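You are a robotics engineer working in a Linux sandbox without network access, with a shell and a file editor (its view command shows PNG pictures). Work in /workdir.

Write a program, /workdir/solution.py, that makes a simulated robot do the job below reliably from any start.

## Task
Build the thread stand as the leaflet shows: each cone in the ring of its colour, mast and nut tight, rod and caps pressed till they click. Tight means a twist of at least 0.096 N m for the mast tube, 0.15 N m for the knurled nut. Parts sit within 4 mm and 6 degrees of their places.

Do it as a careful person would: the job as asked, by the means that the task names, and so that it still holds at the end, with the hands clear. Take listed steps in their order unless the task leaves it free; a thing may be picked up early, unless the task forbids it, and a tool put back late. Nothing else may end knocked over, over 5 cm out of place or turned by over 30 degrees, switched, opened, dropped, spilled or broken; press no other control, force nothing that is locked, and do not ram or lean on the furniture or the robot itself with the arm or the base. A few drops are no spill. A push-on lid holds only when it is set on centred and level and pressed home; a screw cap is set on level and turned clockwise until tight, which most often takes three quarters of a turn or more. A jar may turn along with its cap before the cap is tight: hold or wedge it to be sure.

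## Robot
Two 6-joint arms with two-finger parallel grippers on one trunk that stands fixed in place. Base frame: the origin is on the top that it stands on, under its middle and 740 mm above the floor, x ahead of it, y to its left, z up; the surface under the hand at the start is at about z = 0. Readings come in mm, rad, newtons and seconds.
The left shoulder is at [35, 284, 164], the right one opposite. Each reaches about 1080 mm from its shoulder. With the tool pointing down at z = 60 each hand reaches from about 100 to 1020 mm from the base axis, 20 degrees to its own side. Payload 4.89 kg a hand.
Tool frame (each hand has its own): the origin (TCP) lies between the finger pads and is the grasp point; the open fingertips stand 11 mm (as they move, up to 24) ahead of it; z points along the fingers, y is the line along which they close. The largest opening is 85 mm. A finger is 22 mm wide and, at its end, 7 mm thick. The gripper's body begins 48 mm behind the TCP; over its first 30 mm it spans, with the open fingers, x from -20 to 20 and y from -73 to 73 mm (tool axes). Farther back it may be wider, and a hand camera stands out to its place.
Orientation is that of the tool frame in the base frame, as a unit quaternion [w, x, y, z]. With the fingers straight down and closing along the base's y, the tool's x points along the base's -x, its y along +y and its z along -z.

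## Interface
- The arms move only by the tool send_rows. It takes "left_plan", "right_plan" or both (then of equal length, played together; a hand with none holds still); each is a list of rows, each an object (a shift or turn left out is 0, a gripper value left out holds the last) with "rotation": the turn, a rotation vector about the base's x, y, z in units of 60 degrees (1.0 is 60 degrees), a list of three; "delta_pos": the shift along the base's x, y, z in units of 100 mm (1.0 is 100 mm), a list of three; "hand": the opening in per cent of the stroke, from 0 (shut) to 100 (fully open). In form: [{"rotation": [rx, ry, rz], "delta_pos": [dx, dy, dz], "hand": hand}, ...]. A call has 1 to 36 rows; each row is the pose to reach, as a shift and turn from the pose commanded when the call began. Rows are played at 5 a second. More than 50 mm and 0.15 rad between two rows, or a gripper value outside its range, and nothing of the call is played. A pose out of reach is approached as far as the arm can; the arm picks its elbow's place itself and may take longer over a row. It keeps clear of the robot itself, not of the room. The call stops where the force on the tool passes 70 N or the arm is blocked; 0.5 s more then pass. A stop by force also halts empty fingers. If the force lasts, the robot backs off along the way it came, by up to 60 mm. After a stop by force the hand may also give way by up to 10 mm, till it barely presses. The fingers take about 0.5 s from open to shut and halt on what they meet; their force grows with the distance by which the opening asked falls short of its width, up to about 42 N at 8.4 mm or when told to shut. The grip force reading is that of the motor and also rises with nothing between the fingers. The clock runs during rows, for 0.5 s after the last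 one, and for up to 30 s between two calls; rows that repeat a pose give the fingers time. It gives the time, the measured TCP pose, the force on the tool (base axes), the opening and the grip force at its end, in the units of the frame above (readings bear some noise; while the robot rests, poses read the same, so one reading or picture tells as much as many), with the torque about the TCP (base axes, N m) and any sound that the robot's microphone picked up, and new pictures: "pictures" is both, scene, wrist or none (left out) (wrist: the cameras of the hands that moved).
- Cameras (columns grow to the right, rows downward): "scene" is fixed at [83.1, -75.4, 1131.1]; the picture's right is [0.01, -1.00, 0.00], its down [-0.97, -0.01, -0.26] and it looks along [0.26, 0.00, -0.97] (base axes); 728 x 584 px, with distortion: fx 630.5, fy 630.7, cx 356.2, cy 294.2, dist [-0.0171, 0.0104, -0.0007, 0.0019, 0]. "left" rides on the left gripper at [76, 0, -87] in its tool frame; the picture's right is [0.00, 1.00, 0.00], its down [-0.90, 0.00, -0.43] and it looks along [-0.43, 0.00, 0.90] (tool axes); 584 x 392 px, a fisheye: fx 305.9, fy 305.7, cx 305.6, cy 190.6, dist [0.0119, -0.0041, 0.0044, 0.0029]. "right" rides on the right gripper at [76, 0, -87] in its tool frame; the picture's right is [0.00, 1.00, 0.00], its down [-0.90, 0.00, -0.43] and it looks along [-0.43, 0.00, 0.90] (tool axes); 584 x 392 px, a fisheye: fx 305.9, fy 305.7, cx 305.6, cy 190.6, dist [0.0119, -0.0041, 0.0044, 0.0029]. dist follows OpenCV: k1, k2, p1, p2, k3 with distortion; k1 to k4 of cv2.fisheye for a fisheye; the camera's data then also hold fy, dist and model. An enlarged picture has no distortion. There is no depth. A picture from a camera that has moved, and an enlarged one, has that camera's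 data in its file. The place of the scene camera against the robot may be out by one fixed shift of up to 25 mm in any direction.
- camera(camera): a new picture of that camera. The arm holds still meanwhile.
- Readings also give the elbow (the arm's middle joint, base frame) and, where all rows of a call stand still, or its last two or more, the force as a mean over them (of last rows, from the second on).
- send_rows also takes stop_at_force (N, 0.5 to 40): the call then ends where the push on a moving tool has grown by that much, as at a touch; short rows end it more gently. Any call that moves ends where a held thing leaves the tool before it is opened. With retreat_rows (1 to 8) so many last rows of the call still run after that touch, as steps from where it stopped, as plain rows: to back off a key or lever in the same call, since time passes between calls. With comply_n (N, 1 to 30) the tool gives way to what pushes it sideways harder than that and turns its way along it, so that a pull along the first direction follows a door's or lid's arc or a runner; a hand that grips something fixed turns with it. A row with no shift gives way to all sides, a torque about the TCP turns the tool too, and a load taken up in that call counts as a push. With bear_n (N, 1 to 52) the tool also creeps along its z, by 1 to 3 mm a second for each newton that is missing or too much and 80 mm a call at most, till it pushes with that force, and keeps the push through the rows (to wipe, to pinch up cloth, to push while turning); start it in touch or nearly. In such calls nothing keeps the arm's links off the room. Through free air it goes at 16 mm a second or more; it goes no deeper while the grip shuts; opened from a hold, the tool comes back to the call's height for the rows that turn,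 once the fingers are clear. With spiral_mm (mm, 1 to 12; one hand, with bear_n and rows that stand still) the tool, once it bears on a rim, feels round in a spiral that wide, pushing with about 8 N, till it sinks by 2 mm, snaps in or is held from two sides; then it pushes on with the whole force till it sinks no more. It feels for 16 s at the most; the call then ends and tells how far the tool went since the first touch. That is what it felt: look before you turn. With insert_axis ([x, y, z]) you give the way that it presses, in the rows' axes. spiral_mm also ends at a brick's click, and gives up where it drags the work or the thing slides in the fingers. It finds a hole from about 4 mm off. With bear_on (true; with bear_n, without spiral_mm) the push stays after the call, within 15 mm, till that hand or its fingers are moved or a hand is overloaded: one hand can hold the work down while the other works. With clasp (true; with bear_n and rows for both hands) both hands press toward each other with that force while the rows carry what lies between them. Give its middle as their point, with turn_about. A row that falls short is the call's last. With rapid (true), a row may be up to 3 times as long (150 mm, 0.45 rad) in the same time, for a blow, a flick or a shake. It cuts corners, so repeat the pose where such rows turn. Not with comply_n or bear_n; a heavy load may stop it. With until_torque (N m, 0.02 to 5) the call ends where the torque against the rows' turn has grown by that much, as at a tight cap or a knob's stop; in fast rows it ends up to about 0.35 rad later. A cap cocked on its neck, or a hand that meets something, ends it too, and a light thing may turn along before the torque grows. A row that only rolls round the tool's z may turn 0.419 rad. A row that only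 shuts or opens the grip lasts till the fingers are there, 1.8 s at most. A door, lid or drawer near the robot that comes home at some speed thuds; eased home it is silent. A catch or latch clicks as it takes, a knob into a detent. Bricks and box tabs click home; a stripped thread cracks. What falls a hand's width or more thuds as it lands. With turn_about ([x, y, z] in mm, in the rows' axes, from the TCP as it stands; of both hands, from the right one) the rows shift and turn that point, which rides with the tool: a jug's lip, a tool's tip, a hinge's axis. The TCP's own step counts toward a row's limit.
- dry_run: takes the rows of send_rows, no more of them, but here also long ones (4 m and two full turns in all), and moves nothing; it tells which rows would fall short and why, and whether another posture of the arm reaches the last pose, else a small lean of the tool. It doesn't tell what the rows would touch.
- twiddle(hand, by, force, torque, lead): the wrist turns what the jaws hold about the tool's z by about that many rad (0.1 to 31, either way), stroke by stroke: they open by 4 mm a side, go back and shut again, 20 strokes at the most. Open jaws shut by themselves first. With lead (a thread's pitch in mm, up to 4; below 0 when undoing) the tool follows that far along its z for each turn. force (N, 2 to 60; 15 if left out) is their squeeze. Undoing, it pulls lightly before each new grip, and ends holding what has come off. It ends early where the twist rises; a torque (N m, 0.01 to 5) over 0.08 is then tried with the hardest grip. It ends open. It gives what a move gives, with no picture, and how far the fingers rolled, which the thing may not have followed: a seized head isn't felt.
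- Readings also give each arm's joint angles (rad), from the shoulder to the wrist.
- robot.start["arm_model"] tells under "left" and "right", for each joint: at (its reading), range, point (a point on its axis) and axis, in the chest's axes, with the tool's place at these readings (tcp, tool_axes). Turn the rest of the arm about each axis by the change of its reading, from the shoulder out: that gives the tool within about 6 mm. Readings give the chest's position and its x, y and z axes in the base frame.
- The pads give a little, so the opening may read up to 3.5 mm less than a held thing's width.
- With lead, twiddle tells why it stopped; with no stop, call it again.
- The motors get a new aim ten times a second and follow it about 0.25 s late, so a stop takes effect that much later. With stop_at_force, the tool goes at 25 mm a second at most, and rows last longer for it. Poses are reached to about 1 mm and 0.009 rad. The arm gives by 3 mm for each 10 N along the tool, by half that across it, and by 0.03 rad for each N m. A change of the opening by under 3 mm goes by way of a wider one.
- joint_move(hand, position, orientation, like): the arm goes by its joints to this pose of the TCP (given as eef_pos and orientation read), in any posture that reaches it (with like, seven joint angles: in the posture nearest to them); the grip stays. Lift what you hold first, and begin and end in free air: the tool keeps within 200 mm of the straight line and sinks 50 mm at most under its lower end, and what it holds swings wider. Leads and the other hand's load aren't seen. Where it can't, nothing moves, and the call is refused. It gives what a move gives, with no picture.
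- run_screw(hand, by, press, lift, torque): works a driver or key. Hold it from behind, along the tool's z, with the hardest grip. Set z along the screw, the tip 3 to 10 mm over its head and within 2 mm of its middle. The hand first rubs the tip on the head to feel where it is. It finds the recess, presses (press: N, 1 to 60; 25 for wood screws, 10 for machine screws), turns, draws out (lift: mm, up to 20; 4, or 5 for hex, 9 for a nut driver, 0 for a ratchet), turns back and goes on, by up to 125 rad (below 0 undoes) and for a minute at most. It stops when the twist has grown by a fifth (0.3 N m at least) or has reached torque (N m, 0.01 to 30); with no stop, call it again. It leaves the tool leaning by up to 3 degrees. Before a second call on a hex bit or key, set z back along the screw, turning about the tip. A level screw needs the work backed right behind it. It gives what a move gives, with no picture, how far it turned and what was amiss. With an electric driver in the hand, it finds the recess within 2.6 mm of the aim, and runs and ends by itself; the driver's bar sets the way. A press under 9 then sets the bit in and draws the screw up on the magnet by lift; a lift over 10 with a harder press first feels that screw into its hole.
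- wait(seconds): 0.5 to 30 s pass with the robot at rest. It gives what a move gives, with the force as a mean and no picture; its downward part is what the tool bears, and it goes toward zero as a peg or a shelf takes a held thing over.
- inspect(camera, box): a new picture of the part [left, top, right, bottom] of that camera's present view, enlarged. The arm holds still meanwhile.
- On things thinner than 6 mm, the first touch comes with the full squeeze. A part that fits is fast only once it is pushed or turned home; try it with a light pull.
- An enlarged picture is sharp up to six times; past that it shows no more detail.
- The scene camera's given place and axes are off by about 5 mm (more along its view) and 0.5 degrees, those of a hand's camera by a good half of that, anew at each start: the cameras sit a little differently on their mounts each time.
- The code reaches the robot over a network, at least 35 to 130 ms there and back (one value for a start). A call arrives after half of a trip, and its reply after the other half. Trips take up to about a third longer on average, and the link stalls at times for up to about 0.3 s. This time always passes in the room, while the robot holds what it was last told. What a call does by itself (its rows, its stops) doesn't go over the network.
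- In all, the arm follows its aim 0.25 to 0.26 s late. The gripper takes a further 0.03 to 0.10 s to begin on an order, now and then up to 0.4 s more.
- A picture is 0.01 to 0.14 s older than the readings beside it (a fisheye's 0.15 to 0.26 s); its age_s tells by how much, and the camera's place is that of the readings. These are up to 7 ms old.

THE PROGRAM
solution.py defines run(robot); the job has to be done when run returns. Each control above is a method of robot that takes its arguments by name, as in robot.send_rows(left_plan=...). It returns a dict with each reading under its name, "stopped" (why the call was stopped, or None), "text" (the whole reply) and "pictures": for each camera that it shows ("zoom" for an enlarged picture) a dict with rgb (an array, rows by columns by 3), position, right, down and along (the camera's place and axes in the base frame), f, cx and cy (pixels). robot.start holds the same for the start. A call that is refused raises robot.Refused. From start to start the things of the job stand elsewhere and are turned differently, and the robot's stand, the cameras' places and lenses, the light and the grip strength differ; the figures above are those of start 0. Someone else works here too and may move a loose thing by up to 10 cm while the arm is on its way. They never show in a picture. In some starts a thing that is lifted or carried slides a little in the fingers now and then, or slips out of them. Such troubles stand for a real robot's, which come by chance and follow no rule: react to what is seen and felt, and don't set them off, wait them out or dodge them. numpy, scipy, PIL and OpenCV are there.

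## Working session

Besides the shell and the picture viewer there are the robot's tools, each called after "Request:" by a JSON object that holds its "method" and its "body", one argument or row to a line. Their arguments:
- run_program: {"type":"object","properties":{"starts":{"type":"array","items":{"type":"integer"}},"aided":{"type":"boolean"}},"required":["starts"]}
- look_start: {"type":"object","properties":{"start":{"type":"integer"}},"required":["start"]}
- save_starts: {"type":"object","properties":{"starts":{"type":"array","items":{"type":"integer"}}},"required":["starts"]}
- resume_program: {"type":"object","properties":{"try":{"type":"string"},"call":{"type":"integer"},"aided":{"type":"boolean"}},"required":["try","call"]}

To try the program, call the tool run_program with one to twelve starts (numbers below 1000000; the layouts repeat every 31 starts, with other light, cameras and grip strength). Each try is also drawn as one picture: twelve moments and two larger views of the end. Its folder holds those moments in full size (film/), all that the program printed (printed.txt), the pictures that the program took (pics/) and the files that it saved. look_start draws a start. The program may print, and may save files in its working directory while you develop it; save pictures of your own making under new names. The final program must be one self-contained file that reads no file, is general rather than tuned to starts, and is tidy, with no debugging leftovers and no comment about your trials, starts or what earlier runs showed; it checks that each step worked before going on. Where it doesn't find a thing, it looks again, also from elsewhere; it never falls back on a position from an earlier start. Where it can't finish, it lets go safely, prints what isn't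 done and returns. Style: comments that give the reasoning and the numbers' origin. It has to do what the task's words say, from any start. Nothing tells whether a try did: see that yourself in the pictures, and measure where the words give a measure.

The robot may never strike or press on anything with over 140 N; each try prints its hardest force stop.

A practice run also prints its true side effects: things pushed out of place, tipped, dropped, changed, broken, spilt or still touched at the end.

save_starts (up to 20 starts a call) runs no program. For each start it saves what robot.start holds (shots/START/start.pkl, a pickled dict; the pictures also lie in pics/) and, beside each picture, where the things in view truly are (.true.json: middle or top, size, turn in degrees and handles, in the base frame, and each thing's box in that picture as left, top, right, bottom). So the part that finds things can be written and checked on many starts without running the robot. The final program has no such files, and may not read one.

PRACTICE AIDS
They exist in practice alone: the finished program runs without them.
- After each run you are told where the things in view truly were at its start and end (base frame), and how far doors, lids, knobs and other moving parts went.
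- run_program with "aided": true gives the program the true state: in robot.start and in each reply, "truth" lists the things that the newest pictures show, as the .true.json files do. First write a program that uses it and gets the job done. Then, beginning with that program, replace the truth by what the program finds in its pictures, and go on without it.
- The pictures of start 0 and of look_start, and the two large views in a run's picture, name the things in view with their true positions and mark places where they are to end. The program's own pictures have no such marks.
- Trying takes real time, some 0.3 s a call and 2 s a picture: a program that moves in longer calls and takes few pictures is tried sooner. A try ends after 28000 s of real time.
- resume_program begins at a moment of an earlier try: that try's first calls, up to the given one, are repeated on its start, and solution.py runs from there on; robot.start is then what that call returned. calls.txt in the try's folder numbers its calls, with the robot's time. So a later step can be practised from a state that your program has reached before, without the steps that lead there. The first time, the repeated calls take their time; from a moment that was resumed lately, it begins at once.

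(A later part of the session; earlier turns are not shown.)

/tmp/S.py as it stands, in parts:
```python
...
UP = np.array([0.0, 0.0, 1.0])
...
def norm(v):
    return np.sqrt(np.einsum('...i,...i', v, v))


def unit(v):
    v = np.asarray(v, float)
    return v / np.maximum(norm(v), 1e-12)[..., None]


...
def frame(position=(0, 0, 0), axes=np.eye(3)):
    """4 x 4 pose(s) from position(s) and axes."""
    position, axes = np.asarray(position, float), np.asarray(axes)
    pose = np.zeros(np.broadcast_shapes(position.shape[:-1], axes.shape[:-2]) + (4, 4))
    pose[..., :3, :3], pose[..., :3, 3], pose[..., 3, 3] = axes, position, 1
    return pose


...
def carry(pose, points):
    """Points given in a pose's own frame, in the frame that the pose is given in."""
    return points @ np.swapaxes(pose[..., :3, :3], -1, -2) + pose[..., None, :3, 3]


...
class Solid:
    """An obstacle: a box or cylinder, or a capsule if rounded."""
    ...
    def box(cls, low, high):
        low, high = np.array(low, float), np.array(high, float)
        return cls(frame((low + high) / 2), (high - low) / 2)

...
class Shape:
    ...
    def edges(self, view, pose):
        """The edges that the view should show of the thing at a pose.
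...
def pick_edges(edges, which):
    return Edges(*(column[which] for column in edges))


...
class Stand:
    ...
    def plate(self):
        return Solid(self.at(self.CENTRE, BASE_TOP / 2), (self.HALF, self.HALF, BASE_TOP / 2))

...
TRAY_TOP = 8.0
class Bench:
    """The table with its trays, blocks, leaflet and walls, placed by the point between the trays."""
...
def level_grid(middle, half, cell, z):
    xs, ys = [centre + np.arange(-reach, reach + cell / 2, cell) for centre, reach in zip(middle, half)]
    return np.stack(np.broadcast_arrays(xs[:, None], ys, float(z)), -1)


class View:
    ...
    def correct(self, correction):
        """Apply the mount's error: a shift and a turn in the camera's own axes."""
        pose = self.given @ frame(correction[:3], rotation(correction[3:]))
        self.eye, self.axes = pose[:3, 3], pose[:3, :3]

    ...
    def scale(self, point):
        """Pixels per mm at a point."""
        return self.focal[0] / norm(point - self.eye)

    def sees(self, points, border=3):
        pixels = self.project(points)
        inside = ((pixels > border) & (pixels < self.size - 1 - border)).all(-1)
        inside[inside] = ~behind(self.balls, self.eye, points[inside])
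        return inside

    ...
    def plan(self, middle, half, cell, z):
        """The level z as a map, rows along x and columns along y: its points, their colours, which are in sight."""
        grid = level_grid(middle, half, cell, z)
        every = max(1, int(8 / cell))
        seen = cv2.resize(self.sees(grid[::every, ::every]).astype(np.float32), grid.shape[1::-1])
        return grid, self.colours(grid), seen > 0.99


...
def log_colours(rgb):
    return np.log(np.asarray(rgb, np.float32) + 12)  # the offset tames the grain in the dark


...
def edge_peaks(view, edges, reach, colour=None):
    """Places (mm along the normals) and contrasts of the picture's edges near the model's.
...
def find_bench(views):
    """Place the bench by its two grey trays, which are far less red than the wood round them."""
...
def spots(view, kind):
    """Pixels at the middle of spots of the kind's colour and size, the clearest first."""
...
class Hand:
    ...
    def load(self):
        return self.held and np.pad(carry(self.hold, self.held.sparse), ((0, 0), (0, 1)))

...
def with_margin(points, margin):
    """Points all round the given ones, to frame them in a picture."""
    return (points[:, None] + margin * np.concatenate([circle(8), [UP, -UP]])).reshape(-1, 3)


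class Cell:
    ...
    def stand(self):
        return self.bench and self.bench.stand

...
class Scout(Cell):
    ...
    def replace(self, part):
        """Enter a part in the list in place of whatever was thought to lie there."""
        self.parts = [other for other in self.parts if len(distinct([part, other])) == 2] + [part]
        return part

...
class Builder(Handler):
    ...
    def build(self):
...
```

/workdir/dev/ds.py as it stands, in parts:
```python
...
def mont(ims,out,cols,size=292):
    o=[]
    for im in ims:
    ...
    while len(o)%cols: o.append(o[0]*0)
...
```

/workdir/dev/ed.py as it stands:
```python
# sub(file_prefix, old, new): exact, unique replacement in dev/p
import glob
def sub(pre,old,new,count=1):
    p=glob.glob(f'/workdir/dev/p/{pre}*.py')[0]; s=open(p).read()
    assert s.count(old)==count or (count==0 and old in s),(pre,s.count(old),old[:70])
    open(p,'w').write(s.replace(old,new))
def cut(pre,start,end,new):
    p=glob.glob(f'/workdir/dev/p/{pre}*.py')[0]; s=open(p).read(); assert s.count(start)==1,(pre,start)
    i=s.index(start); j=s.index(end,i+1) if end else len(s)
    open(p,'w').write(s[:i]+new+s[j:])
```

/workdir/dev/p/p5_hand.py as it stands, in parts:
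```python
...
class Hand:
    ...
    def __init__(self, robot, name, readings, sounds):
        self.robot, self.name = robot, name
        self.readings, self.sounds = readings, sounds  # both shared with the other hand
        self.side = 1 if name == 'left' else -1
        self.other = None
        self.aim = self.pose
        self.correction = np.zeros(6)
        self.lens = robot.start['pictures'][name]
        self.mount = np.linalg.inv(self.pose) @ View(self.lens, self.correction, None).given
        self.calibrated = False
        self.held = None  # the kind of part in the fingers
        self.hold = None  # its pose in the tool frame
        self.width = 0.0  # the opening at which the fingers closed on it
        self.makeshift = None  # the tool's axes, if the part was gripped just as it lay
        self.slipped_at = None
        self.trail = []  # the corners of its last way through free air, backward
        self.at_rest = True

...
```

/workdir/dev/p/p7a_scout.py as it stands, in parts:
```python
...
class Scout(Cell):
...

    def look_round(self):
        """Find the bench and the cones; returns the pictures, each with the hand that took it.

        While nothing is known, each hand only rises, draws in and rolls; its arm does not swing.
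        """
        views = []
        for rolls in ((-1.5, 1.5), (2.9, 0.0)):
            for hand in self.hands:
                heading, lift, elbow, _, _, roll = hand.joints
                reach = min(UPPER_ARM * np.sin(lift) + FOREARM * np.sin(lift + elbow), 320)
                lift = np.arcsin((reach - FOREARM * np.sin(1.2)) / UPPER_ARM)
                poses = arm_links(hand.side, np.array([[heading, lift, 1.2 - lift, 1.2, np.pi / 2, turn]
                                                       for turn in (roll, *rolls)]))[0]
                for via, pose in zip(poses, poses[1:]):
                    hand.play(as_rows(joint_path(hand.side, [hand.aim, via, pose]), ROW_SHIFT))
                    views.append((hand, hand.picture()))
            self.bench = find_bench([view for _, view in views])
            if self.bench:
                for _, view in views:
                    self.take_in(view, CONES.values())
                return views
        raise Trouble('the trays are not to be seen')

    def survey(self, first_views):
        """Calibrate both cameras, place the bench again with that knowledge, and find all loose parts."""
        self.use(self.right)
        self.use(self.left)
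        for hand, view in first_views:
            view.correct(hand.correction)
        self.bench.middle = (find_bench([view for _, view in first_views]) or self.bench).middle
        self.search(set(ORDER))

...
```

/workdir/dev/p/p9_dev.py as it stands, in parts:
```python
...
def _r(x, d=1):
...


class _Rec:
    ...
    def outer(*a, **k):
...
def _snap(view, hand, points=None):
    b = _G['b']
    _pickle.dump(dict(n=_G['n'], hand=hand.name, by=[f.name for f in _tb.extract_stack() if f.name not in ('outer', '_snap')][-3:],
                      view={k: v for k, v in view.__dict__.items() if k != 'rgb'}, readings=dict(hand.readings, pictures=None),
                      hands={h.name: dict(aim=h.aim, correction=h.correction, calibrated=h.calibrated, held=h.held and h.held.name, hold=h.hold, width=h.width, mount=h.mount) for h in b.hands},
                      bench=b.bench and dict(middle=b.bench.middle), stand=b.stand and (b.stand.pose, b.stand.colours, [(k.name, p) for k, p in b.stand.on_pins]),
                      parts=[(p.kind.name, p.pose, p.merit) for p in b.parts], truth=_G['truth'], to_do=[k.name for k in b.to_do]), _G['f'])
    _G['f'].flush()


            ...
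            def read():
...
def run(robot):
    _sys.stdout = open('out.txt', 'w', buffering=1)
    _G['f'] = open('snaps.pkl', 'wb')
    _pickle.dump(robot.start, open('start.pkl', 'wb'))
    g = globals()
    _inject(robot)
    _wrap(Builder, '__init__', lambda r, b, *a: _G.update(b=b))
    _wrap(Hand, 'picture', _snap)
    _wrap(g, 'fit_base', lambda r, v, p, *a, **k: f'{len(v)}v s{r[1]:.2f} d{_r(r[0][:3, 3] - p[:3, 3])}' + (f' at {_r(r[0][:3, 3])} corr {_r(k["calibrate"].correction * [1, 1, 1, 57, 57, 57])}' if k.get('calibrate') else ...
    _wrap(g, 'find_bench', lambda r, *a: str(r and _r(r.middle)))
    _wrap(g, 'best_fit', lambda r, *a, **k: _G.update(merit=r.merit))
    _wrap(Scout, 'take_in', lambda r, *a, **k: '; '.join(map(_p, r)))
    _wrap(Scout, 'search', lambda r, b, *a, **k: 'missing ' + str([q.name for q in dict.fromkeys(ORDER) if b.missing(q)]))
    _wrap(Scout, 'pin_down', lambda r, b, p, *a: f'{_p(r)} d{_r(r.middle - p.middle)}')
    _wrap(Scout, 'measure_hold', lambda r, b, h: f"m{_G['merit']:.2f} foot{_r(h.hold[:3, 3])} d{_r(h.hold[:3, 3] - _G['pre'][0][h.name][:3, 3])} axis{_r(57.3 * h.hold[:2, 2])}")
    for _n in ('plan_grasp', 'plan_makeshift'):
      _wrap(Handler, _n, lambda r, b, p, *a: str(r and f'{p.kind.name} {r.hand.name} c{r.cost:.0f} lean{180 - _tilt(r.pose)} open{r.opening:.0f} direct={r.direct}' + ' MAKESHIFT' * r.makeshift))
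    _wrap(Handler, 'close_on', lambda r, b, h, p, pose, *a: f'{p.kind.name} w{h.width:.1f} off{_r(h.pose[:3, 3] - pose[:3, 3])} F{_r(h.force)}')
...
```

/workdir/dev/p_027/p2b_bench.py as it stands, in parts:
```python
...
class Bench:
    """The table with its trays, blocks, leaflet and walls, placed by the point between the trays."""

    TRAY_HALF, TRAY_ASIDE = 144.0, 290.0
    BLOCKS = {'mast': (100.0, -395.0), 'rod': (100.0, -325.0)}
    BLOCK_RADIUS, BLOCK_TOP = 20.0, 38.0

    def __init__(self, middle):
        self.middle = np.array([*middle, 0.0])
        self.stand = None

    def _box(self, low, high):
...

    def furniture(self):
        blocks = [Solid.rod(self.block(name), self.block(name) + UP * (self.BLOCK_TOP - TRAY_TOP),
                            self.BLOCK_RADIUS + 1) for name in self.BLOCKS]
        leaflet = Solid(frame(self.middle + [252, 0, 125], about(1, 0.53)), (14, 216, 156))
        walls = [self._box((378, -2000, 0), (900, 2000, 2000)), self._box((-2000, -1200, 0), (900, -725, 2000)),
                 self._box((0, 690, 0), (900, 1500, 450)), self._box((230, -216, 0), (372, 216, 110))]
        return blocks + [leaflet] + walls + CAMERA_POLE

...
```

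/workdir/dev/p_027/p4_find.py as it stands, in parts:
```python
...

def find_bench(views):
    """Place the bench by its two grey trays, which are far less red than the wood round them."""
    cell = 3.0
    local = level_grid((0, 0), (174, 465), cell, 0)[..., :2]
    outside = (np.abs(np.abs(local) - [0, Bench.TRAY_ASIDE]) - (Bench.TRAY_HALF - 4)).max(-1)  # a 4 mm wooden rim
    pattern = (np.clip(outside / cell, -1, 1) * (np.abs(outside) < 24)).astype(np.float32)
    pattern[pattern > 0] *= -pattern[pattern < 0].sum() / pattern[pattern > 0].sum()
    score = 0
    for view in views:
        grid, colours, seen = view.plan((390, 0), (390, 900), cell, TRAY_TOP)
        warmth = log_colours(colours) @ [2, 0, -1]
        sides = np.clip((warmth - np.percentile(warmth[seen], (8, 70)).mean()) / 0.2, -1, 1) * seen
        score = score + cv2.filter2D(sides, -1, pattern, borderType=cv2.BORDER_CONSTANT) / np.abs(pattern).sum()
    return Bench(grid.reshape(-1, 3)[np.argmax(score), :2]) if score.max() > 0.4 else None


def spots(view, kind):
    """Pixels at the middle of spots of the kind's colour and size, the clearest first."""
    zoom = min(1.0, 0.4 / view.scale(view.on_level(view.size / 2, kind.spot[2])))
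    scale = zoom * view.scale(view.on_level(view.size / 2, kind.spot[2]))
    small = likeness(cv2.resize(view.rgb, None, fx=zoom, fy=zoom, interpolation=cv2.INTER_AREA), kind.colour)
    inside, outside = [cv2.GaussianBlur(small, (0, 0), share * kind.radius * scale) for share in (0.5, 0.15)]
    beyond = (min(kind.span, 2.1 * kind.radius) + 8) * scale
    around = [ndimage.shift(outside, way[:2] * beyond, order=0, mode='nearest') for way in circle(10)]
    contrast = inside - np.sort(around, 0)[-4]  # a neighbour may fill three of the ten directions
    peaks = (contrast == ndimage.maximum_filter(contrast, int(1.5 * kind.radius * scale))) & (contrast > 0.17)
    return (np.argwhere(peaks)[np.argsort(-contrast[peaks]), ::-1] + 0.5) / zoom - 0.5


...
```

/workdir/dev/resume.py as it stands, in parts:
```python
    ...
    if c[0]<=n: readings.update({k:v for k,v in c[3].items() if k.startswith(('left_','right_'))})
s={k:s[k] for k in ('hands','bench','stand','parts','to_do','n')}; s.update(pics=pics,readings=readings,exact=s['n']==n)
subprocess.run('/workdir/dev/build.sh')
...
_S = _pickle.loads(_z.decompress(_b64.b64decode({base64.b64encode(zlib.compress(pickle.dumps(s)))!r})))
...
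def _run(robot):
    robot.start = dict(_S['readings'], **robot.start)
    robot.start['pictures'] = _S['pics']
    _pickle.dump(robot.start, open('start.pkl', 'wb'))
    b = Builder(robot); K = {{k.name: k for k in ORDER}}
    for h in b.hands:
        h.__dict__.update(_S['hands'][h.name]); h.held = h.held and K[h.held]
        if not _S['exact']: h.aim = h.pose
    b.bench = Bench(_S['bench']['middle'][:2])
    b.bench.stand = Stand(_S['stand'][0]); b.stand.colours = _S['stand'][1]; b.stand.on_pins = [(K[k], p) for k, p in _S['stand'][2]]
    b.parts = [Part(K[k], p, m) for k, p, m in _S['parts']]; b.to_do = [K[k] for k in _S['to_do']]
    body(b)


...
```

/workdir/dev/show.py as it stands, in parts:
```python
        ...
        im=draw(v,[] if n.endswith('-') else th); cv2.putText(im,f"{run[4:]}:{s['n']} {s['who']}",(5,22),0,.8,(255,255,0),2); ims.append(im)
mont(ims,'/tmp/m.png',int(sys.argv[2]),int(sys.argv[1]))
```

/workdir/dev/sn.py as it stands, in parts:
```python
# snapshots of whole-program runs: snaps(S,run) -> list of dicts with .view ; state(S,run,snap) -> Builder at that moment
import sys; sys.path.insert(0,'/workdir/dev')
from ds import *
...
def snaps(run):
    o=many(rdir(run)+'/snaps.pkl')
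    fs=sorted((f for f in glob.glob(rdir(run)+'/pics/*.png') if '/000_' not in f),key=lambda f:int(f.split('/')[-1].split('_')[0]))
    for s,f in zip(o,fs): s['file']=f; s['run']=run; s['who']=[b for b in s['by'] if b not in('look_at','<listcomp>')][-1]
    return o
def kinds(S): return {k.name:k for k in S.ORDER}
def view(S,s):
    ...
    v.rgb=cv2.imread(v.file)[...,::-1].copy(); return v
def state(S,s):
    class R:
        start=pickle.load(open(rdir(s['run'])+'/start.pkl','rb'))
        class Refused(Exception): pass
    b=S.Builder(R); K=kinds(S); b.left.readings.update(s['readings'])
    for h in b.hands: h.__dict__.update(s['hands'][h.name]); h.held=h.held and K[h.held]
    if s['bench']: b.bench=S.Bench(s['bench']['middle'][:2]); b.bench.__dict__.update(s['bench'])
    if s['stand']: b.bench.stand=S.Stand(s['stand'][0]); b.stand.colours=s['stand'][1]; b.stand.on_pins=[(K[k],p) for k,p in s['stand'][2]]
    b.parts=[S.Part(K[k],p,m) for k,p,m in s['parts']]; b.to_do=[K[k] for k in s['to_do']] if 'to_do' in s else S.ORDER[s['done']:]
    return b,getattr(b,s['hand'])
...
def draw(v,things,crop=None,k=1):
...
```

```bash
cd /workdir; export OMP_NUM_THREADS=1 OPENBLAS_NUM_THREADS=1; cat > /tmp/tr.py <<'E'
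import sys; sys.path.insert(0,'/workdir/dev')
from sn import *
S=build()
res=[]
for d in sorted(glob.glob('/workdir/runs/02[0-9]_*')):
    run=d.split('/')[-1].replace('start','')
    if not os.path.exists(d+'/snaps.pkl'): continue
    ss=snaps(run)
    first=[s for s in ss if s['who']=='look_round']
    if len(first)<4: continue
    vs=[]
    for s in first:
        v=view(S,s); v.correct(ss[-1]['hands'][s['hand']]['correction']); vs.append(v)
    b=S.find_bench(vs)
    cell=3.0
    local=S.level_grid((0,0),(174,174),cell,0)[...,:2]
    outside=(np.abs(local)-140).max(-1)
    pattern=(np.clip(outside/cell,-1,1)*(np.abs(outside)<24)).astype(np.float32)
    pattern[pattern>0]*=-pattern[pattern<0].sum()/pattern[pattern>0].sum()
    score=0
    for v in vs:
        grid,colours,seen=v.plan((390,0),(390,900),cell,8)
        w=S.log_colours(colours)@[2,0,-1]
        sides=np.clip((w-np.percentile(w[seen],(8,70)).mean())/0.2,-1,1)*seen
        score=score+cv2.filter2D(sides,-1,pattern,borderType=cv2.BORDER_CONSTANT)/np.abs(pattern).sum()
    o=[]
    for y in (290,-290):
        off=grid[...,:2]-b.middle[:2]-[0,y]
        sc=score*(S.norm(off)<110)
        o.append((off.reshape(-1,2)[sc.argmax()],sc.max()))
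    parts={}
    for s in ss[:60]:
        for k,p,m in s['parts']:
            if k in('mast','rod') and p[2,2]>.9: parts.setdefault(k,p[:2,3]-b.middle[:2]-[0,-290]-o[1][0])
    st=int(run.split('_')[1])
    res.append((st%31,run,b.middle[:2],o,parts))
for r in sorted(res,key=lambda r:r[:2]): print(r[0],r[1],r[2],'L',r[3][0][0],round(r[3][0][1],2),'R',r[3][1][0],round(r[3][1][1],2),{k:v.round().tolist() for k,v in r[4].items()})
E
python3 /tmp/tr.py
```

```text
0 021_62 [366. -69.] L [ 0. -2.] 2.17 R [ 0. -1.] 2.53 {'rod': [103.0, -32.0], 'mast': [99.0, -100.0]}
0 023_93 [369. -69.] L [ 0. -2.] 2.28 R [ 0. -1.] 2.41 {'rod': [101.0, -33.0], 'mast': [99.0, -102.0]}
0 027_124 [369. -69.] L [ 0. -2.] 2.19 R [ 0. -1.] 2.4 {'rod': [99.0, -33.0], 'mast': [98.0, -102.0]}
1 024_63 [ 366. -171.] L [0. 1.] 2.06 R [0. 2.] 2.4 {'rod': [102.0, -35.0], 'mast': [100.0, -102.0]}
1 027_125 [ 366. -171.] L [ 0. -2.] 2.24 R [ 0. -1.] 2.29 {'rod': [101.0, -34.0], 'mast': [99.0, -102.0]}
2 024_64 [366. 132.] L [-33.   7.] 1.63 R [ 0. -1.] 2.11 {'mast': [104.0, -109.0], 'rod': [102.0, -37.0]}
2 027_126 [366. 132.] L [-33.   7.] 1.61 R [ 3. -1.] 2.11 {'mast': [103.0, -108.0], 'rod': [98.0, -34.0]}
3 024_65 [366. 132.] L [ 0. -2.] 1.99 R [ 0. -1.] 2.19 {'mast': [100.0, -105.0], 'rod': [97.0, -33.0]}
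3 026_96 [366. 132.] L [ 0. -2.] 2.22 R [0. 2.] 2.11 {'rod': [99.0, -36.0], 'mast': [100.0, -107.0]}
3 027_127 [366. 129.] L [0. 1.] 2.11 R [0. 2.] 1.99 {'mast': [106.0, -110.0], 'rod': [106.0, -38.0]}
4 021_35 [ 366. -171.] L [3. 1.] 2.36 R [ 0. -1.] 2.29 {'rod': [103.0, -36.0], 'mast': [101.0, -100.0]}
4 027_128 [ 366. -168.] L [ 3. -2.] 2.09 R [ 0. -1.] 1.85 {'rod': [101.0, -36.0], 'mast': [101.0, -103.0]}
5 021_36 [369.  81.] L [ 0. -2.] 2.26 R [ 0. -1.] 2.11 {'rod': [98.0, -33.0], 'mast': [99.0, -101.0]}
5 023_67 [369.  81.] L [ 0. -2.] 2.01 R [ 0. -1.] 2.06 {'mast': [106.0, -108.0], 'rod': [101.0, -34.0]}
5 027_129 [366.  78.] L [0. 1.] 2.32 R [0. 2.] 2.13 {'mast': [102.0, -106.0], 'rod': [104.0, -36.0]}
6 024_68 [366.  30.] L [ 0. -2.] 1.93 R [ 0. -1.] 2.62 {'mast': [106.0, -110.0], 'rod': [99.0, -34.0]}
6 026_99 [366.  30.] L [ 0. -2.] 1.94 R [ 3. -1.] 2.53 {'mast': [103.0, -106.0], 'rod': [97.0, -31.0]}
6 027_130 [366.  30.] L [ 0. -2.] 2.02 R [ 0. -1.] 2.32 {'mast': [106.0, -110.0], 'rod': [99.0, -34.0]}
7 021_38 [318. -24.] L [ 3. -5.] 1.77 R [0. 2.] 2.66 {'rod': [98.0, -34.0], 'mast': [98.0, -101.0]}
7 027_131 [318. -21.] L [ 3. -5.] 1.85 R [-3.  2.] 2.54 {'mast': [106.0, -115.0], 'rod': [103.0, -37.0]}
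8 021_39 [369.  30.] L [0. 1.] 2.5 R [ 0. -1.] 1.65 {'mast': [97.0, -101.0], 'rod': [101.0, -35.0]}
8 027_132 [369.  30.] L [ 0. -2.] 2.5 R [0. 2.] 2.03 {'rod': [98.0, -35.0], 'mast': [99.0, -104.0]}
9 023_40 [366. -72.] L [0. 1.] 1.83 R [ 0. -1.] 1.93 {'rod': [105.0, -31.0], 'mast': [108.0, -107.0]}
9 027_133 [366. -69.] L [ 0. -2.] 1.8 R [ 0. -1.] 2.15 {'rod': [101.0, -32.0], 'mast': [103.0, -110.0]}
10 021_41 [ 360. -174.] L [-15.  -5.] 1.68 R [6. 2.] 1.72 {'rod': [102.0, -34.0], 'mast': [100.0, -101.0]}
10 023_72 [ 351. -174.] L [-6. -5.] 1.7 R [15.  2.] 1.59 {'mast': [99.0, -102.0], 'rod': [101.0, -33.0]}
10 027_134 [ 363. -174.] L [-21.  -5.] 1.66 R [3. 5.] 1.88 {'rod': [101.0, -36.0], 'mast': [100.0, -104.0]}
11 024_73 [369. 129.] L [ 0. -2.] 1.69 R [0. 2.] 2.34 {'mast': [99.0, -104.0], 'rod': [98.0, -35.0]}
11 027_135 [366. 129.] L [ 0. -8.] 1.6 R [ 3. -1.] 2.19 {'mast': [97.0, -102.0], 'rod': [96.0, -32.0]}
12 021_43 [369.  27.] L [0. 1.] 2.25 R [ 0. -1.] 1.85 {'mast': [100.0, -102.0], 'rod': [98.0, -32.0]}
12 026_105 [369.  30.] L [ 0. -2.] 2.48 R [ 0. -1.] 1.91 {'mast': [106.0, -107.0], 'rod': [102.0, -33.0]}
12 028_136 [369.  30.] L [0. 1.] 2.41 R [-3.  2.] 1.79 {'mast': [105.0, -110.0], 'rod': [103.0, -37.0]}
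13 024_75 [366.  30.] L [ 0. -2.] 2.37 R [ 0. -1.] 1.97 {'mast': [99.0, -104.0], 'rod': [101.0, -33.0]}
13 028_137 [366.  30.] L [ 0. -2.] 2.32 R [ 3. -1.] 1.93 {'mast': [102.0, -107.0], 'rod': [98.0, -35.0]}
14 021_45 [366. 129.] L [0. 1.] 2.14 R [0. 2.] 2.31 {'mast': [99.0, -107.0], 'rod': [104.0, -37.0]}
14 028_138 [366. 132.] L [ 3. -2.] 2.0 R [ 0. -1.] 1.94 {'mast': [106.0, -108.0], 'rod': [105.0, -35.0]}
15 024_77 [366. 132.] L [ 0. -2.] 2.21 R [ 0. -1.] 2.25 {'mast': [104.0, -107.0], 'rod': [104.0, -36.0]}
15 028_139 [369. 132.] L [ 0. -2.] 2.23 R [ 0. -1.] 2.28 {'mast': [103.0, -107.0], 'rod': [101.0, -35.0]}
16 023_47 [366. 129.] L [-15.   1.] 1.29 R [ 0. -1.] 2.24 {'mast': [101.0, -105.0], 'rod': [99.0, -33.0]}
16 028_140 [366. 129.] L [-15.  -2.] 1.43 R [0. 2.] 2.17 {'mast': [99.0, -108.0], 'rod': [98.0, -36.0]}
17 023_48 [369. 132.] L [ 0. -2.] 2.28 R [-3. -1.] 1.89 {'mast': [98.0, -104.0], 'rod': [99.0, -33.0]}
17 026_110 [369. 132.] L [ 0. -2.] 1.89 R [-3. -1.] 2.34 {'mast': [106.0, -107.0], 'rod': [100.0, -33.0]}
17 028_141 [369. 129.] L [0. 1.] 2.14 R [0. 2.] 2.14 {'rod': [98.0, -35.0], 'mast': [99.0, -107.0]}
18 021_49 [369.  30.] L [ 0. -2.] 2.22 R [-3. -1.] 2.36 {'rod': [101.0, -34.0], 'mast': [104.0, -105.0]}
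18 028_142 [366.  30.] L [ 0. -2.] 2.13 R [ 0. -1.] 2.39 {'mast': [101.0, -103.0], 'rod': [105.0, -33.0]}
19 023_50 [366. -72.] L [3. 1.] 2.1 R [0. 2.] 2.44 {'rod': [102.0, -36.0], 'mast': [99.0, -103.0]}
19 028_143 [369. -69.] L [ 0. -2.] 2.41 R [-3.  2.] 2.3 {'rod': [102.0, -40.0], 'mast': [98.0, -105.0]}
20 023_51 [ 366. -171.] L [0. 1.] 1.76 R [0. 2.] 1.71 {'rod': [101.0, -35.0], 'mast': [100.0, -104.0]}
21 023_52 [ 369. -171.] L [0. 1.] 1.7 R [0. 2.] 1.97 {'rod': [100.0, -36.0], 'mast': [99.0, -104.0]}
22 024_84 [ 366. -168.] L [ 0. -2.] 2.08 R [ 0. -1.] 1.76 {'rod': [102.0, -36.0], 'mast': [100.0, -104.0]}
22 028_146 [ 366. -171.] L [0. 1.] 2.05 R [3. 2.] 1.79 {'rod': [99.0, -38.0], 'mast': [98.0, -104.0]}
23 024_85 [366.  30.] L [3. 1.] 1.9 R [ 0. -1.] 2.42 {'mast': [103.0, -108.0], 'rod': [100.0, -36.0]}
24 021_55 [366. -69.] L [ 0. -2.] 1.51 R [-3. -1.] 1.37 {'rod': [105.0, -35.0], 'mast': [105.0, -103.0]}
24 023_86 [366. -69.] L [ 0. -2.] 1.5 R [ 0. -1.] 1.39 {'mast': [105.0, -113.0], 'rod': [101.0, -37.0]}
24 028_148 [366. -72.] L [0. 1.] 1.42 R [-3.  2.] 1.22 {'rod': [105.0, -38.0], 'mast': [109.0, -113.0]}
25 024_87 [366. -72.] L [0. 1.] 2.2 R [ 3. -1.] 2.46 {'rod': [100.0, -31.0], 'mast': [99.0, -101.0]}
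26 024_88 [366.  30.] L [ 0. -2.] 2.38 R [0. 2.] 2.5 {'mast': [107.0, -109.0], 'rod': [102.0, -34.0]}
27 021_58 [ 369. -171.] L [-3. -2.] 1.87 R [0. 2.] 2.5 {'rod': [98.0, -36.0], 'mast': [97.0, -103.0]}
27 028_151 [ 366. -174.] L [0. 1.] 2.01 R [0. 2.] 1.76 {'rod': [102.0, -36.0], 'mast': [100.0, -102.0]}
28 021_59 [309. 180.] L [ 6. -2.] 1.67 R [-3. 29.] 2.09 {'mast': [112.0, -120.0]}
28 023_90 [309. 207.] L [  6. -29.] 1.61 R [-3. -1.] 2.1 {'rod': [102.0, -29.0], 'mast': [109.0, -100.0]}
28 028_152 [312. 180.] L [ 6. -2.] 2.17 R [-6. 29.] 2.25 {'rod': [68.0, -49.0], 'mast': [108.0, -105.0]}
29 023_60 [318.  27.] L [0. 1.] 1.85 R [0. 2.] 2.56 {'mast': [106.0, -110.0], 'rod': [99.0, -35.0]}
30 024_92 [366. 132.] L [ 0. -2.] 1.9 R [ 0. -1.] 2.33 {'mast': [100.0, -106.0], 'rod': [98.0, -34.0]}
```

```bash
cd /workdir; export OMP_NUM_THREADS=1 OPENBLAS_NUM_THREADS=1; cp -r dev/p dev/p_028; cat /tmp/c.py; python3 - <<'E'
import sys; sys.path.insert(0,'/workdir/dev')
from ed import *
cut('p4','def find_bench(views):','def spots(','''def find_bench(views):
    """Place the bench by its two grey trays, which are far less red than the wood round them."""
    cell = 3.0
    outside = np.abs(level_grid((0, 0), (174, 174), cell, 0)).max(-1) - (Bench.TRAY_HALF - 4)  # a 4 mm wooden rim
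    pattern = (np.clip(outside / cell, -1, 1) * (np.abs(outside) < 24)).astype(np.float32)
    pattern[pattern > 0] *= -pattern[pattern < 0].sum() / pattern[pattern > 0].sum()
    score = 0
    for view in views:
        grid, colours, seen = view.plan((390, 0), (390, 900), cell, TRAY_TOP)
        warmth = log_colours(colours) @ [2, 0, -1]
        sides = np.clip((warmth - np.percentile(warmth[seen], (8, 70)).mean()) / 0.2, -1, 1) * seen
        score = score + cv2.filter2D(sides, -1, pattern, borderType=cv2.BORDER_CONSTANT) / np.abs(pattern).sum()
    # They are sought as a pair, about 580 mm apart, and then each by itself.
    apart = int(580 / cell)
    pair = score[:, apart:] + score[:, :-apart]
    row, column = np.unravel_index(np.argmax(pair), pair.shape)
    trays = [grid.reshape(-1, 3)[np.argmax(score * (norm(grid - grid[row, about_at]) < 110))]
             for about_at in (column + apart, column)]
    return Bench(np.array(trays)) if pair.max() > 0.8 else None


''')
cut('p2b','    TRAY_HALF, TRAY_ASIDE','    def furniture','''    TRAY_HALF = 144.0
    BLOCKS = {'mast': (101.0, -105.0, 0.0), 'rod': (101.0, -35.0, 0.0)}  # from the middle of the right tray
    BLOCK_RADIUS, BLOCK_TOP = 20.0, 38.0

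    def __init__(self, trays):
        self.trays = trays  # the middles of their tops, left and right
        self.stand = None

    @property
    def middle(self):
        return self.trays.mean(0) * [1, 1, 0]

    def _box(self, low, high):
        return Solid.box(self.middle + low, self.middle + high)

    def block(self, name):
        return self.trays[1] + self.BLOCKS[name]

    def surfaces(self):
        trays = [Solid(frame(tray - 30 * UP), (self.TRAY_HALF, self.TRAY_HALF, 30)) for tray in self.trays]
        table = self._box((-2000, -2000, -500), (2000, 2000, 0))
        return trays + [table] + ([self.stand.plate()] if self.stand else [])

''')
sub('p7a','self.bench.middle = (find_bench([view for _, view in first_views]) or self.bench).middle','self.bench.trays = (find_bench([view for _, view in first_views]) or self.bench).trays')
sub('p9','dict(middle=b.bench.middle)','dict(middle=b.bench.middle, trays=b.bench.trays)')
sub('p9',"str(r and _r(r.middle))","str(r and _r(r.trays))")
s=open('/workdir/dev/sn.py').read()
s=s.replace("b.bench=S.Bench(s['bench']['middle'][:2]); b.bench.__dict__.update(s['bench'])","b.bench=S.Bench(trays(s))")
s=s.replace("def state(S,s):","def trays(s): return s['bench'].get('trays',s['bench']['middle']+np.array([[0,290,8],[0,-290,8]]))\ndef state(S,s):")
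open('/workdir/dev/sn.py','w').write(s)
s=open('/workdir/dev/resume.py').read()
s=s.replace("Bench(_S['bench']['middle'][:2])","Bench(_S['trays'])").replace("s.update(pics=pics,","s.update(trays=trays(s),pics=pics,")
open('/workdir/dev/resume.py','w').write(s)
E
grep -n "TRAY_ASIDE" -r dev/p dev/plan_test.py; ls -la /tmp/cands.pkl
```

```text
import sys; sys.path.insert(0,'/workdir/dev')
from slender import *
S=build(); S.distinct0=S.distinct
class L(list):
    def __getitem__(s,i): return list(s)
def work(j):
    run,k,a,s=j; v=view(S,s); b,h=state(S,s); kind=kinds(S)[k]
    S.distinct=lambda p:L(S.distinct0(p)[:3])
    f=S.find_kind(kind,v,b.bench,b.bench.furniture()+b.stand.uprights(),True)
    return [(run,k,a,s['n'],p.pose,p.merit) for p in f]
if __name__=='__main__':
    J=jobs(); print(len(J))
    with mp.Pool(2) as p: R=sum(p.map(work,J,1),[])
    pickle.dump(R,open('/tmp/cands.pkl','wb')); print(len(R))
-rw-r--r-- 1 agent agent 19717 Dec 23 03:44 /tmp/cands.pkl
```

```bash
cd /workdir; export OMP_NUM_THREADS=1 OPENBLAS_NUM_THREADS=1; cat > /tmp/c2.py <<'E'
import sys; sys.path.insert(0,'/workdir/dev')
from sn import *
S=build()
R=pickle.load(open('/tmp/cands.pkl','rb'))
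cache={}
ims=[]
i=0
for run,k,a,n,pose,merit in R:
    if pose[2,2]>.9: continue
    if run not in cache: cache[run]={s['n']:s for s in snaps(run)}
    s=cache[run][n]; v=view(S,s); kind=kinds(S)[k]
    e=kind.edges(v,pose); e=S.pick_edges(e,v.sees(e.points))
    slack=0.35+0.7/v.scale(e.points[0])
    pl,c=S.edge_peaks(v,e,2*slack)
    found=(np.clip(c/0.04-0.6,0,1)*np.clip(1.5-np.abs(pl)/slack,0,1)).max(1)
    cross=np.abs(e.normals@pose[:3,2])>0.7
    w=e.lengths*e.outer
    axis=S.carry(pose,np.outer(np.linspace(5,kind.height-5,25),S.UP))
    side=S.unit(np.cross(pose[:3,2],v.eye-pose[:3,3]))
    r=6 if k=='mast' else 4
    warm=lambda o:np.median(S.log_colours(v.colours(axis+o*side))@[1,0,-1])
    m=S.carry(pose,kind.middle)[0]
    print(i,run,k,n,m.round(),f'sc{v.scale(m):.1f} m{merit:.2f} cross{np.average(found[cross],weights=w[cross]+1e-6):.2f} warm',np.round([warm(o) for o in (-r-5,-r/2,0,r/2,r+5)],2))
    im=draw(v,[],crop=S.with_margin(S.carry(pose,kind.sparse),25),k=2)
    im2=draw(v,[(kind,pose)],crop=S.with_margin(S.carry(pose,kind.sparse),25),k=2)
    im=(0.7*im+0.3*im2).astype(np.uint8)
    kk=200/max(im.shape[:2]); im=cv2.resize(im,None,fx=kk,fy=kk,interpolation=cv2.INTER_AREA)
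    cv2.putText(im,str(i),(2,14),0,.5,(255,0,0),2); ims.append(im); i+=1
mont(ims,'/tmp/m.png',9,200)
E
python3 /tmp/c2.py
```

```text
0 024_63 mast 128 [ 533. -424.   11.] sc1.0 m0.82 cross0.88 warm [0.41 0.08 0.06 0.09 0.44]
1 024_63 mast 132 [ 533. -425.   11.] sc2.2 m0.82 cross0.99 warm [0.46 0.12 0.04 0.07 0.43]
2 024_63 mast 182 [ 533. -424.   10.] sc1.9 m0.83 cross0.90 warm [0.45 0.1  0.05 0.07 0.46]
3 024_63 mast 212 [ 533. -422.   12.] sc0.9 m0.74 cross0.46 warm [0.46 0.13 0.08 0.09 0.16]
4 024_63 mast 243 [ 533. -421.   12.] sc0.9 m0.74 cross0.41 warm [0.46 0.14 0.07 0.09 0.15]
5 024_63 mast 267 [ 487. -145.   12.] sc1.0 m0.51 cross0.39 warm [0.46 0.06 0.07 0.18 0.06]
6 024_64 rod 1099 [507.  25.   8.] sc1.0 m0.86 cross0.95 warm [0.38 0.04 0.04 0.06 0.36]
7 024_64 rod 1103 [508.  25.  10.] sc1.7 m0.83 cross0.81 warm [0.4  0.05 0.01 0.02 0.42]
8 024_64 rod 1135 [509.  25.   9.] sc0.9 m0.83 cross0.86 warm [0.42 0.03 0.03 0.05 0.4 ]
9 024_73 rod 853 [443.  24.  10.] sc1.0 m0.56 cross0.48 warm [0.35 0.11 0.05 0.07 0.43]
10 024_73 rod 862 [444.  24.  10.] sc1.0 m0.72 cross0.42 warm [0.33 0.03 0.05 0.12 0.36]
11 024_73 rod 869 [444.  21.  11.] sc2.1 m0.73 cross0.64 warm [0.39 0.05 0.04 0.08 0.4 ]
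12 024_73 rod 927 [443.  21.  10.] sc1.0 m0.81 cross0.90 warm [0.43 0.06 0.06 0.08 0.43]
13 024_73 rod 931 [224. 504.  10.] sc1.1 m0.66 cross0.18 warm [ 0.38  0.43  0.45  0.52 -0.07]
14 024_88 mast 141 [516.  -8.  12.] sc0.9 m0.73 cross0.88 warm [0.41 0.03 0.05 0.08 0.25]
15 024_88 mast 150 [ 359. -407.   12.] sc1.0 m0.54 cross0.65 warm [-0.03  0.58  0.55  0.45  0.45]
16 024_88 mast 165 [533. 181.  12.] sc0.9 m0.45 cross0.41 warm [0.5  0.51 0.23 0.16 0.16]
17 026_105 mast 160 [296. 178.  12.] sc1.0 m0.36 cross0.55 warm [ 0.41  0.41  0.39  0.   -0.07]
18 026_105 mast 183 [ 559. -234.   13.] sc0.9 m0.48 cross0.88 warm [ 0.38 -0.   -0.03 -0.01  0.38]
19 026_105 mast 183 [ 432. -113.   12.] sc1.0 m0.47 cross0.46 warm [-0.1   0.47  0.41  0.38  0.38]
20 026_105 mast 183 [ 310. -113.   13.] sc1.1 m0.46 cross0.50 warm [ 0.35  0.36  0.37  0.47 -0.11]
21 026_105 mast 188 [ 558. -236.    9.] sc1.6 m0.68 cross0.92 warm [ 0.36 -0.04 -0.02 -0.    0.37]
22 026_105 rod 868 [474. -99.   7.] sc1.0 m0.78 cross0.73 warm [ 0.35 -0.03 -0.01  0.03  0.33]
23 026_105 rod 874 [473. -99.   8.] sc1.9 m0.73 cross0.71 warm [ 0.41 -0.01  0.02  0.07  0.39]
24 026_105 rod 874 [ 445. -115.   10.] sc1.9 m0.70 cross0.35 warm [ 0.42  0.4   0.51  0.56 -0.06]
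25 026_105 rod 924 [ 225. -103.   11.] sc1.0 m0.82 cross0.75 warm [0.44 0.06 0.04 0.06 0.41]
26 026_105 rod 928 [ 226. -103.    9.] sc2.0 m0.67 cross0.72 warm [0.41 0.   0.02 0.03 0.38]
27 026_110 rod 494 [ 512. -241.   11.] sc2.0 m0.59 cross0.38 warm [0.02 0.59 0.52 0.52 0.48]
28 026_110 rod 534 [ 529. -103.   10.] sc1.0 m0.81 cross0.72 warm [ 0.39 -0.01  0.06  0.12  0.4 ]
29 026_110 rod 538 [529. -99.  10.] sc1.8 m0.66 cross0.33 warm [0.46 0.04 0.08 0.12 0.44]
30 026_110 rod 569 [ 529. -103.   10.] sc1.0 m0.78 cross0.70 warm [0.5  0.02 0.08 0.12 0.45]
31 026_96 mast 125 [ 439. -312.   10.] sc1.0 m0.71 cross0.78 warm [0.41 0.03 0.04 0.09 0.44]
32 026_96 mast 129 [ 427. -328.   12.] sc1.6 m0.75 cross0.89 warm [ 0.43  0.08  0.03 -0.01  0.38]
33 026_96 rod 293 [515.  85.  12.] sc1.0 m0.77 cross0.84 warm [0.37 0.01 0.02 0.07 0.35]
34 026_96 rod 297 [514.  86.   8.] sc1.9 m0.69 cross0.78 warm [ 0.37 -0.01  0.02  0.07  0.37]
35 026_96 rod 315 [521.  85.   8.] sc1.8 m0.76 cross0.83 warm [0.39 0.01 0.03 0.06 0.37]
36 026_96 rod 349 [511. 309.  10.] sc0.9 m0.64 cross0.23 warm [ 0.38  0.43  0.47  0.45 -0.09]
37 026_96 rod 349 [491. 131.  10.] sc0.9 m0.45 cross0.33 warm [0.02 0.01 0.01 0.03 0.42]
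38 026_96 rod 358 [512. 504.  10.] sc1.0 m0.75 cross0.30 warm [-0.09  0.43  0.51  0.38  0.36]
39 026_99 mast 136 [ 369. -113.    9.] sc1.0 m0.85 cross0.91 warm [0.01 0.08 0.07 0.11 0.39]
40 026_99 mast 140 [ 370. -115.   14.] sc1.8 m0.90 cross0.95 warm [0.01 0.1  0.08 0.11 0.42]
41 026_99 rod 1179 [393. -57.  10.] sc1.0 m0.73 cross0.79 warm [0.47 0.14 0.13 0.14 0.47]
42 026_99 rod 1185 [394. -57.   9.] sc2.0 m0.81 cross0.84 warm [0.45 0.15 0.07 0.09 0.45]
43 026_99 rod 1207 [384. -20.   9.] sc0.9 m0.72 cross0.50 warm [0.48 0.12 0.1  0.11 0.46]
44 026_99 rod 1207 [233. -71.  10.] sc0.9 m0.37 cross0.28 warm [0.06 0.18 0.29 0.46 0.49]
45 026_99 rod 1211 [382. -22.   9.] sc2.0 m0.83 cross0.72 warm [0.46 0.14 0.07 0.09 0.44]
46 026_99 rod 1231 [383. -20.  10.] sc1.0 m0.72 cross0.69 warm [0.48 0.15 0.11 0.11 0.45]
47 026_99 rod 1235 [381. -21.  10.] sc1.9 m0.80 cross0.72 warm [0.46 0.14 0.07 0.09 0.44]
48 026_99 rod 1279 [221. 377.  10.] sc1.0 m0.43 cross0.27 warm [-0.04  0.42  0.44  0.44  0.41]
49 026_99 rod 1284 [220. 382.  10.] sc1.8 m0.54 cross0.14 warm [-0.04  0.53  0.42  0.42  0.41]
50 026_99 rod 1303 [391.   2.  10.] sc1.1 m0.76 cross0.70 warm [0.47 0.14 0.12 0.13 0.46]
51 026_99 rod 1308 [389.   1.   9.] sc1.9 m0.72 cross0.73 warm [0.45 0.13 0.07 0.11 0.45]
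52 027_133 mast 162 [ 404. -524.    8.] sc1.0 m0.73 cross0.66 warm [0.52 0.2  0.15 0.13 0.44]
53 027_133 mast 167 [ 405. -522.   10.] sc1.6 m0.59 cross0.90 warm [0.53 0.21 0.14 0.1  0.42]
54 027_133 mast 175 [ 405. -523.   10.] sc1.0 m0.78 cross0.99 warm [0.51 0.23 0.16 0.08 0.4 ]
55 027_133 mast 179 [ 405. -523.   10.] sc1.7 m0.54 cross0.91 warm [0.53 0.23 0.14 0.1  0.48]
56 028_137 mast 113 [423. -56.  14.] sc1.0 m0.67 cross0.25 warm [0.12 0.51 0.5  0.52 0.52]
57 028_137 mast 123 [423. -53.  12.] sc1.0 m0.65 cross0.35 warm [0.12 0.33 0.53 0.51 0.51]
58 028_137 mast 132 [400. -58.  13.] sc1.0 m0.70 cross0.23 warm [0.52 0.51 0.5  0.52 0.12]
59 028_137 mast 141 [ 536. -134.   13.] sc0.9 m0.53 cross0.26 warm [0.15 0.16 0.17 0.32 0.56]
60 028_137 mast 149 [ 437. -409.   13.] sc1.0 m0.78 cross0.65 warm [0.52 0.51 0.54 0.62 0.05]
61 028_137 mast 149 [ 309. -409.   13.] sc1.0 m0.78 cross0.55 warm [0.03 0.61 0.55 0.5  0.5 ]
62 028_139 mast 148 [305. 186.  13.] sc1.0 m0.82 cross0.62 warm [-0.09 -0.08 -0.11 -0.1   0.2 ]
63 028_139 mast 155 [305. 184.  15.] sc1.6 m0.86 cross0.59 warm [-0.1  -0.08 -0.1  -0.09  0.05]
64 028_139 mast 175 [287. 186.  13.] sc1.0 m0.59 cross0.66 warm [0.09 0.12 0.12 0.08 0.12]
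65 028_139 mast 175 [427. 114.  13.] sc1.0 m0.49 cross0.35 warm [0.52 0.1  0.1  0.1  0.1 ]
66 028_139 mast 179 [288. 186.  14.] sc1.8 m0.86 cross0.53 warm [0.12 0.11 0.09 0.1  0.11]
67 028_139 mast 187 [289. 187.  15.] sc1.8 m0.85 cross0.58 warm [-0.09 -0.07 -0.11 -0.1  -0.08]
68 028_152 rod 930 [462. 553.  10.] sc1.0 m0.76 cross0.22 warm [-0.05  0.51  0.56  0.43  0.44]
69 028_152 rod 935 [462. 550.  10.] sc2.0 m0.68 cross0.36 warm [ 0.44  0.4   0.54  0.53 -0.05]
70 028_152 rod 953 [462. 550.  10.] sc2.0 m0.68 cross0.33 warm [ 0.44  0.41  0.55  0.53 -0.05]
71 028_152 rod 969 [464. 551.  10.] sc1.8 m0.76 cross0.35 warm [-0.05  0.52  0.56  0.39  0.44]
72 028_152 rod 991 [466. 551.  10.] sc1.0 m0.74 cross0.27 warm [ 0.45  0.48  0.56  0.47 -0.05]
73 028_152 rod 991 [466. 400.  10.] sc0.9 m0.67 cross0.41 warm [-0.05  0.52  0.58  0.51  0.47]
74 028_152 rod 1001 [466. 554.  11.] sc1.1 m0.76 cross0.29 warm [-0.05  0.46  0.56  0.46  0.45]
```

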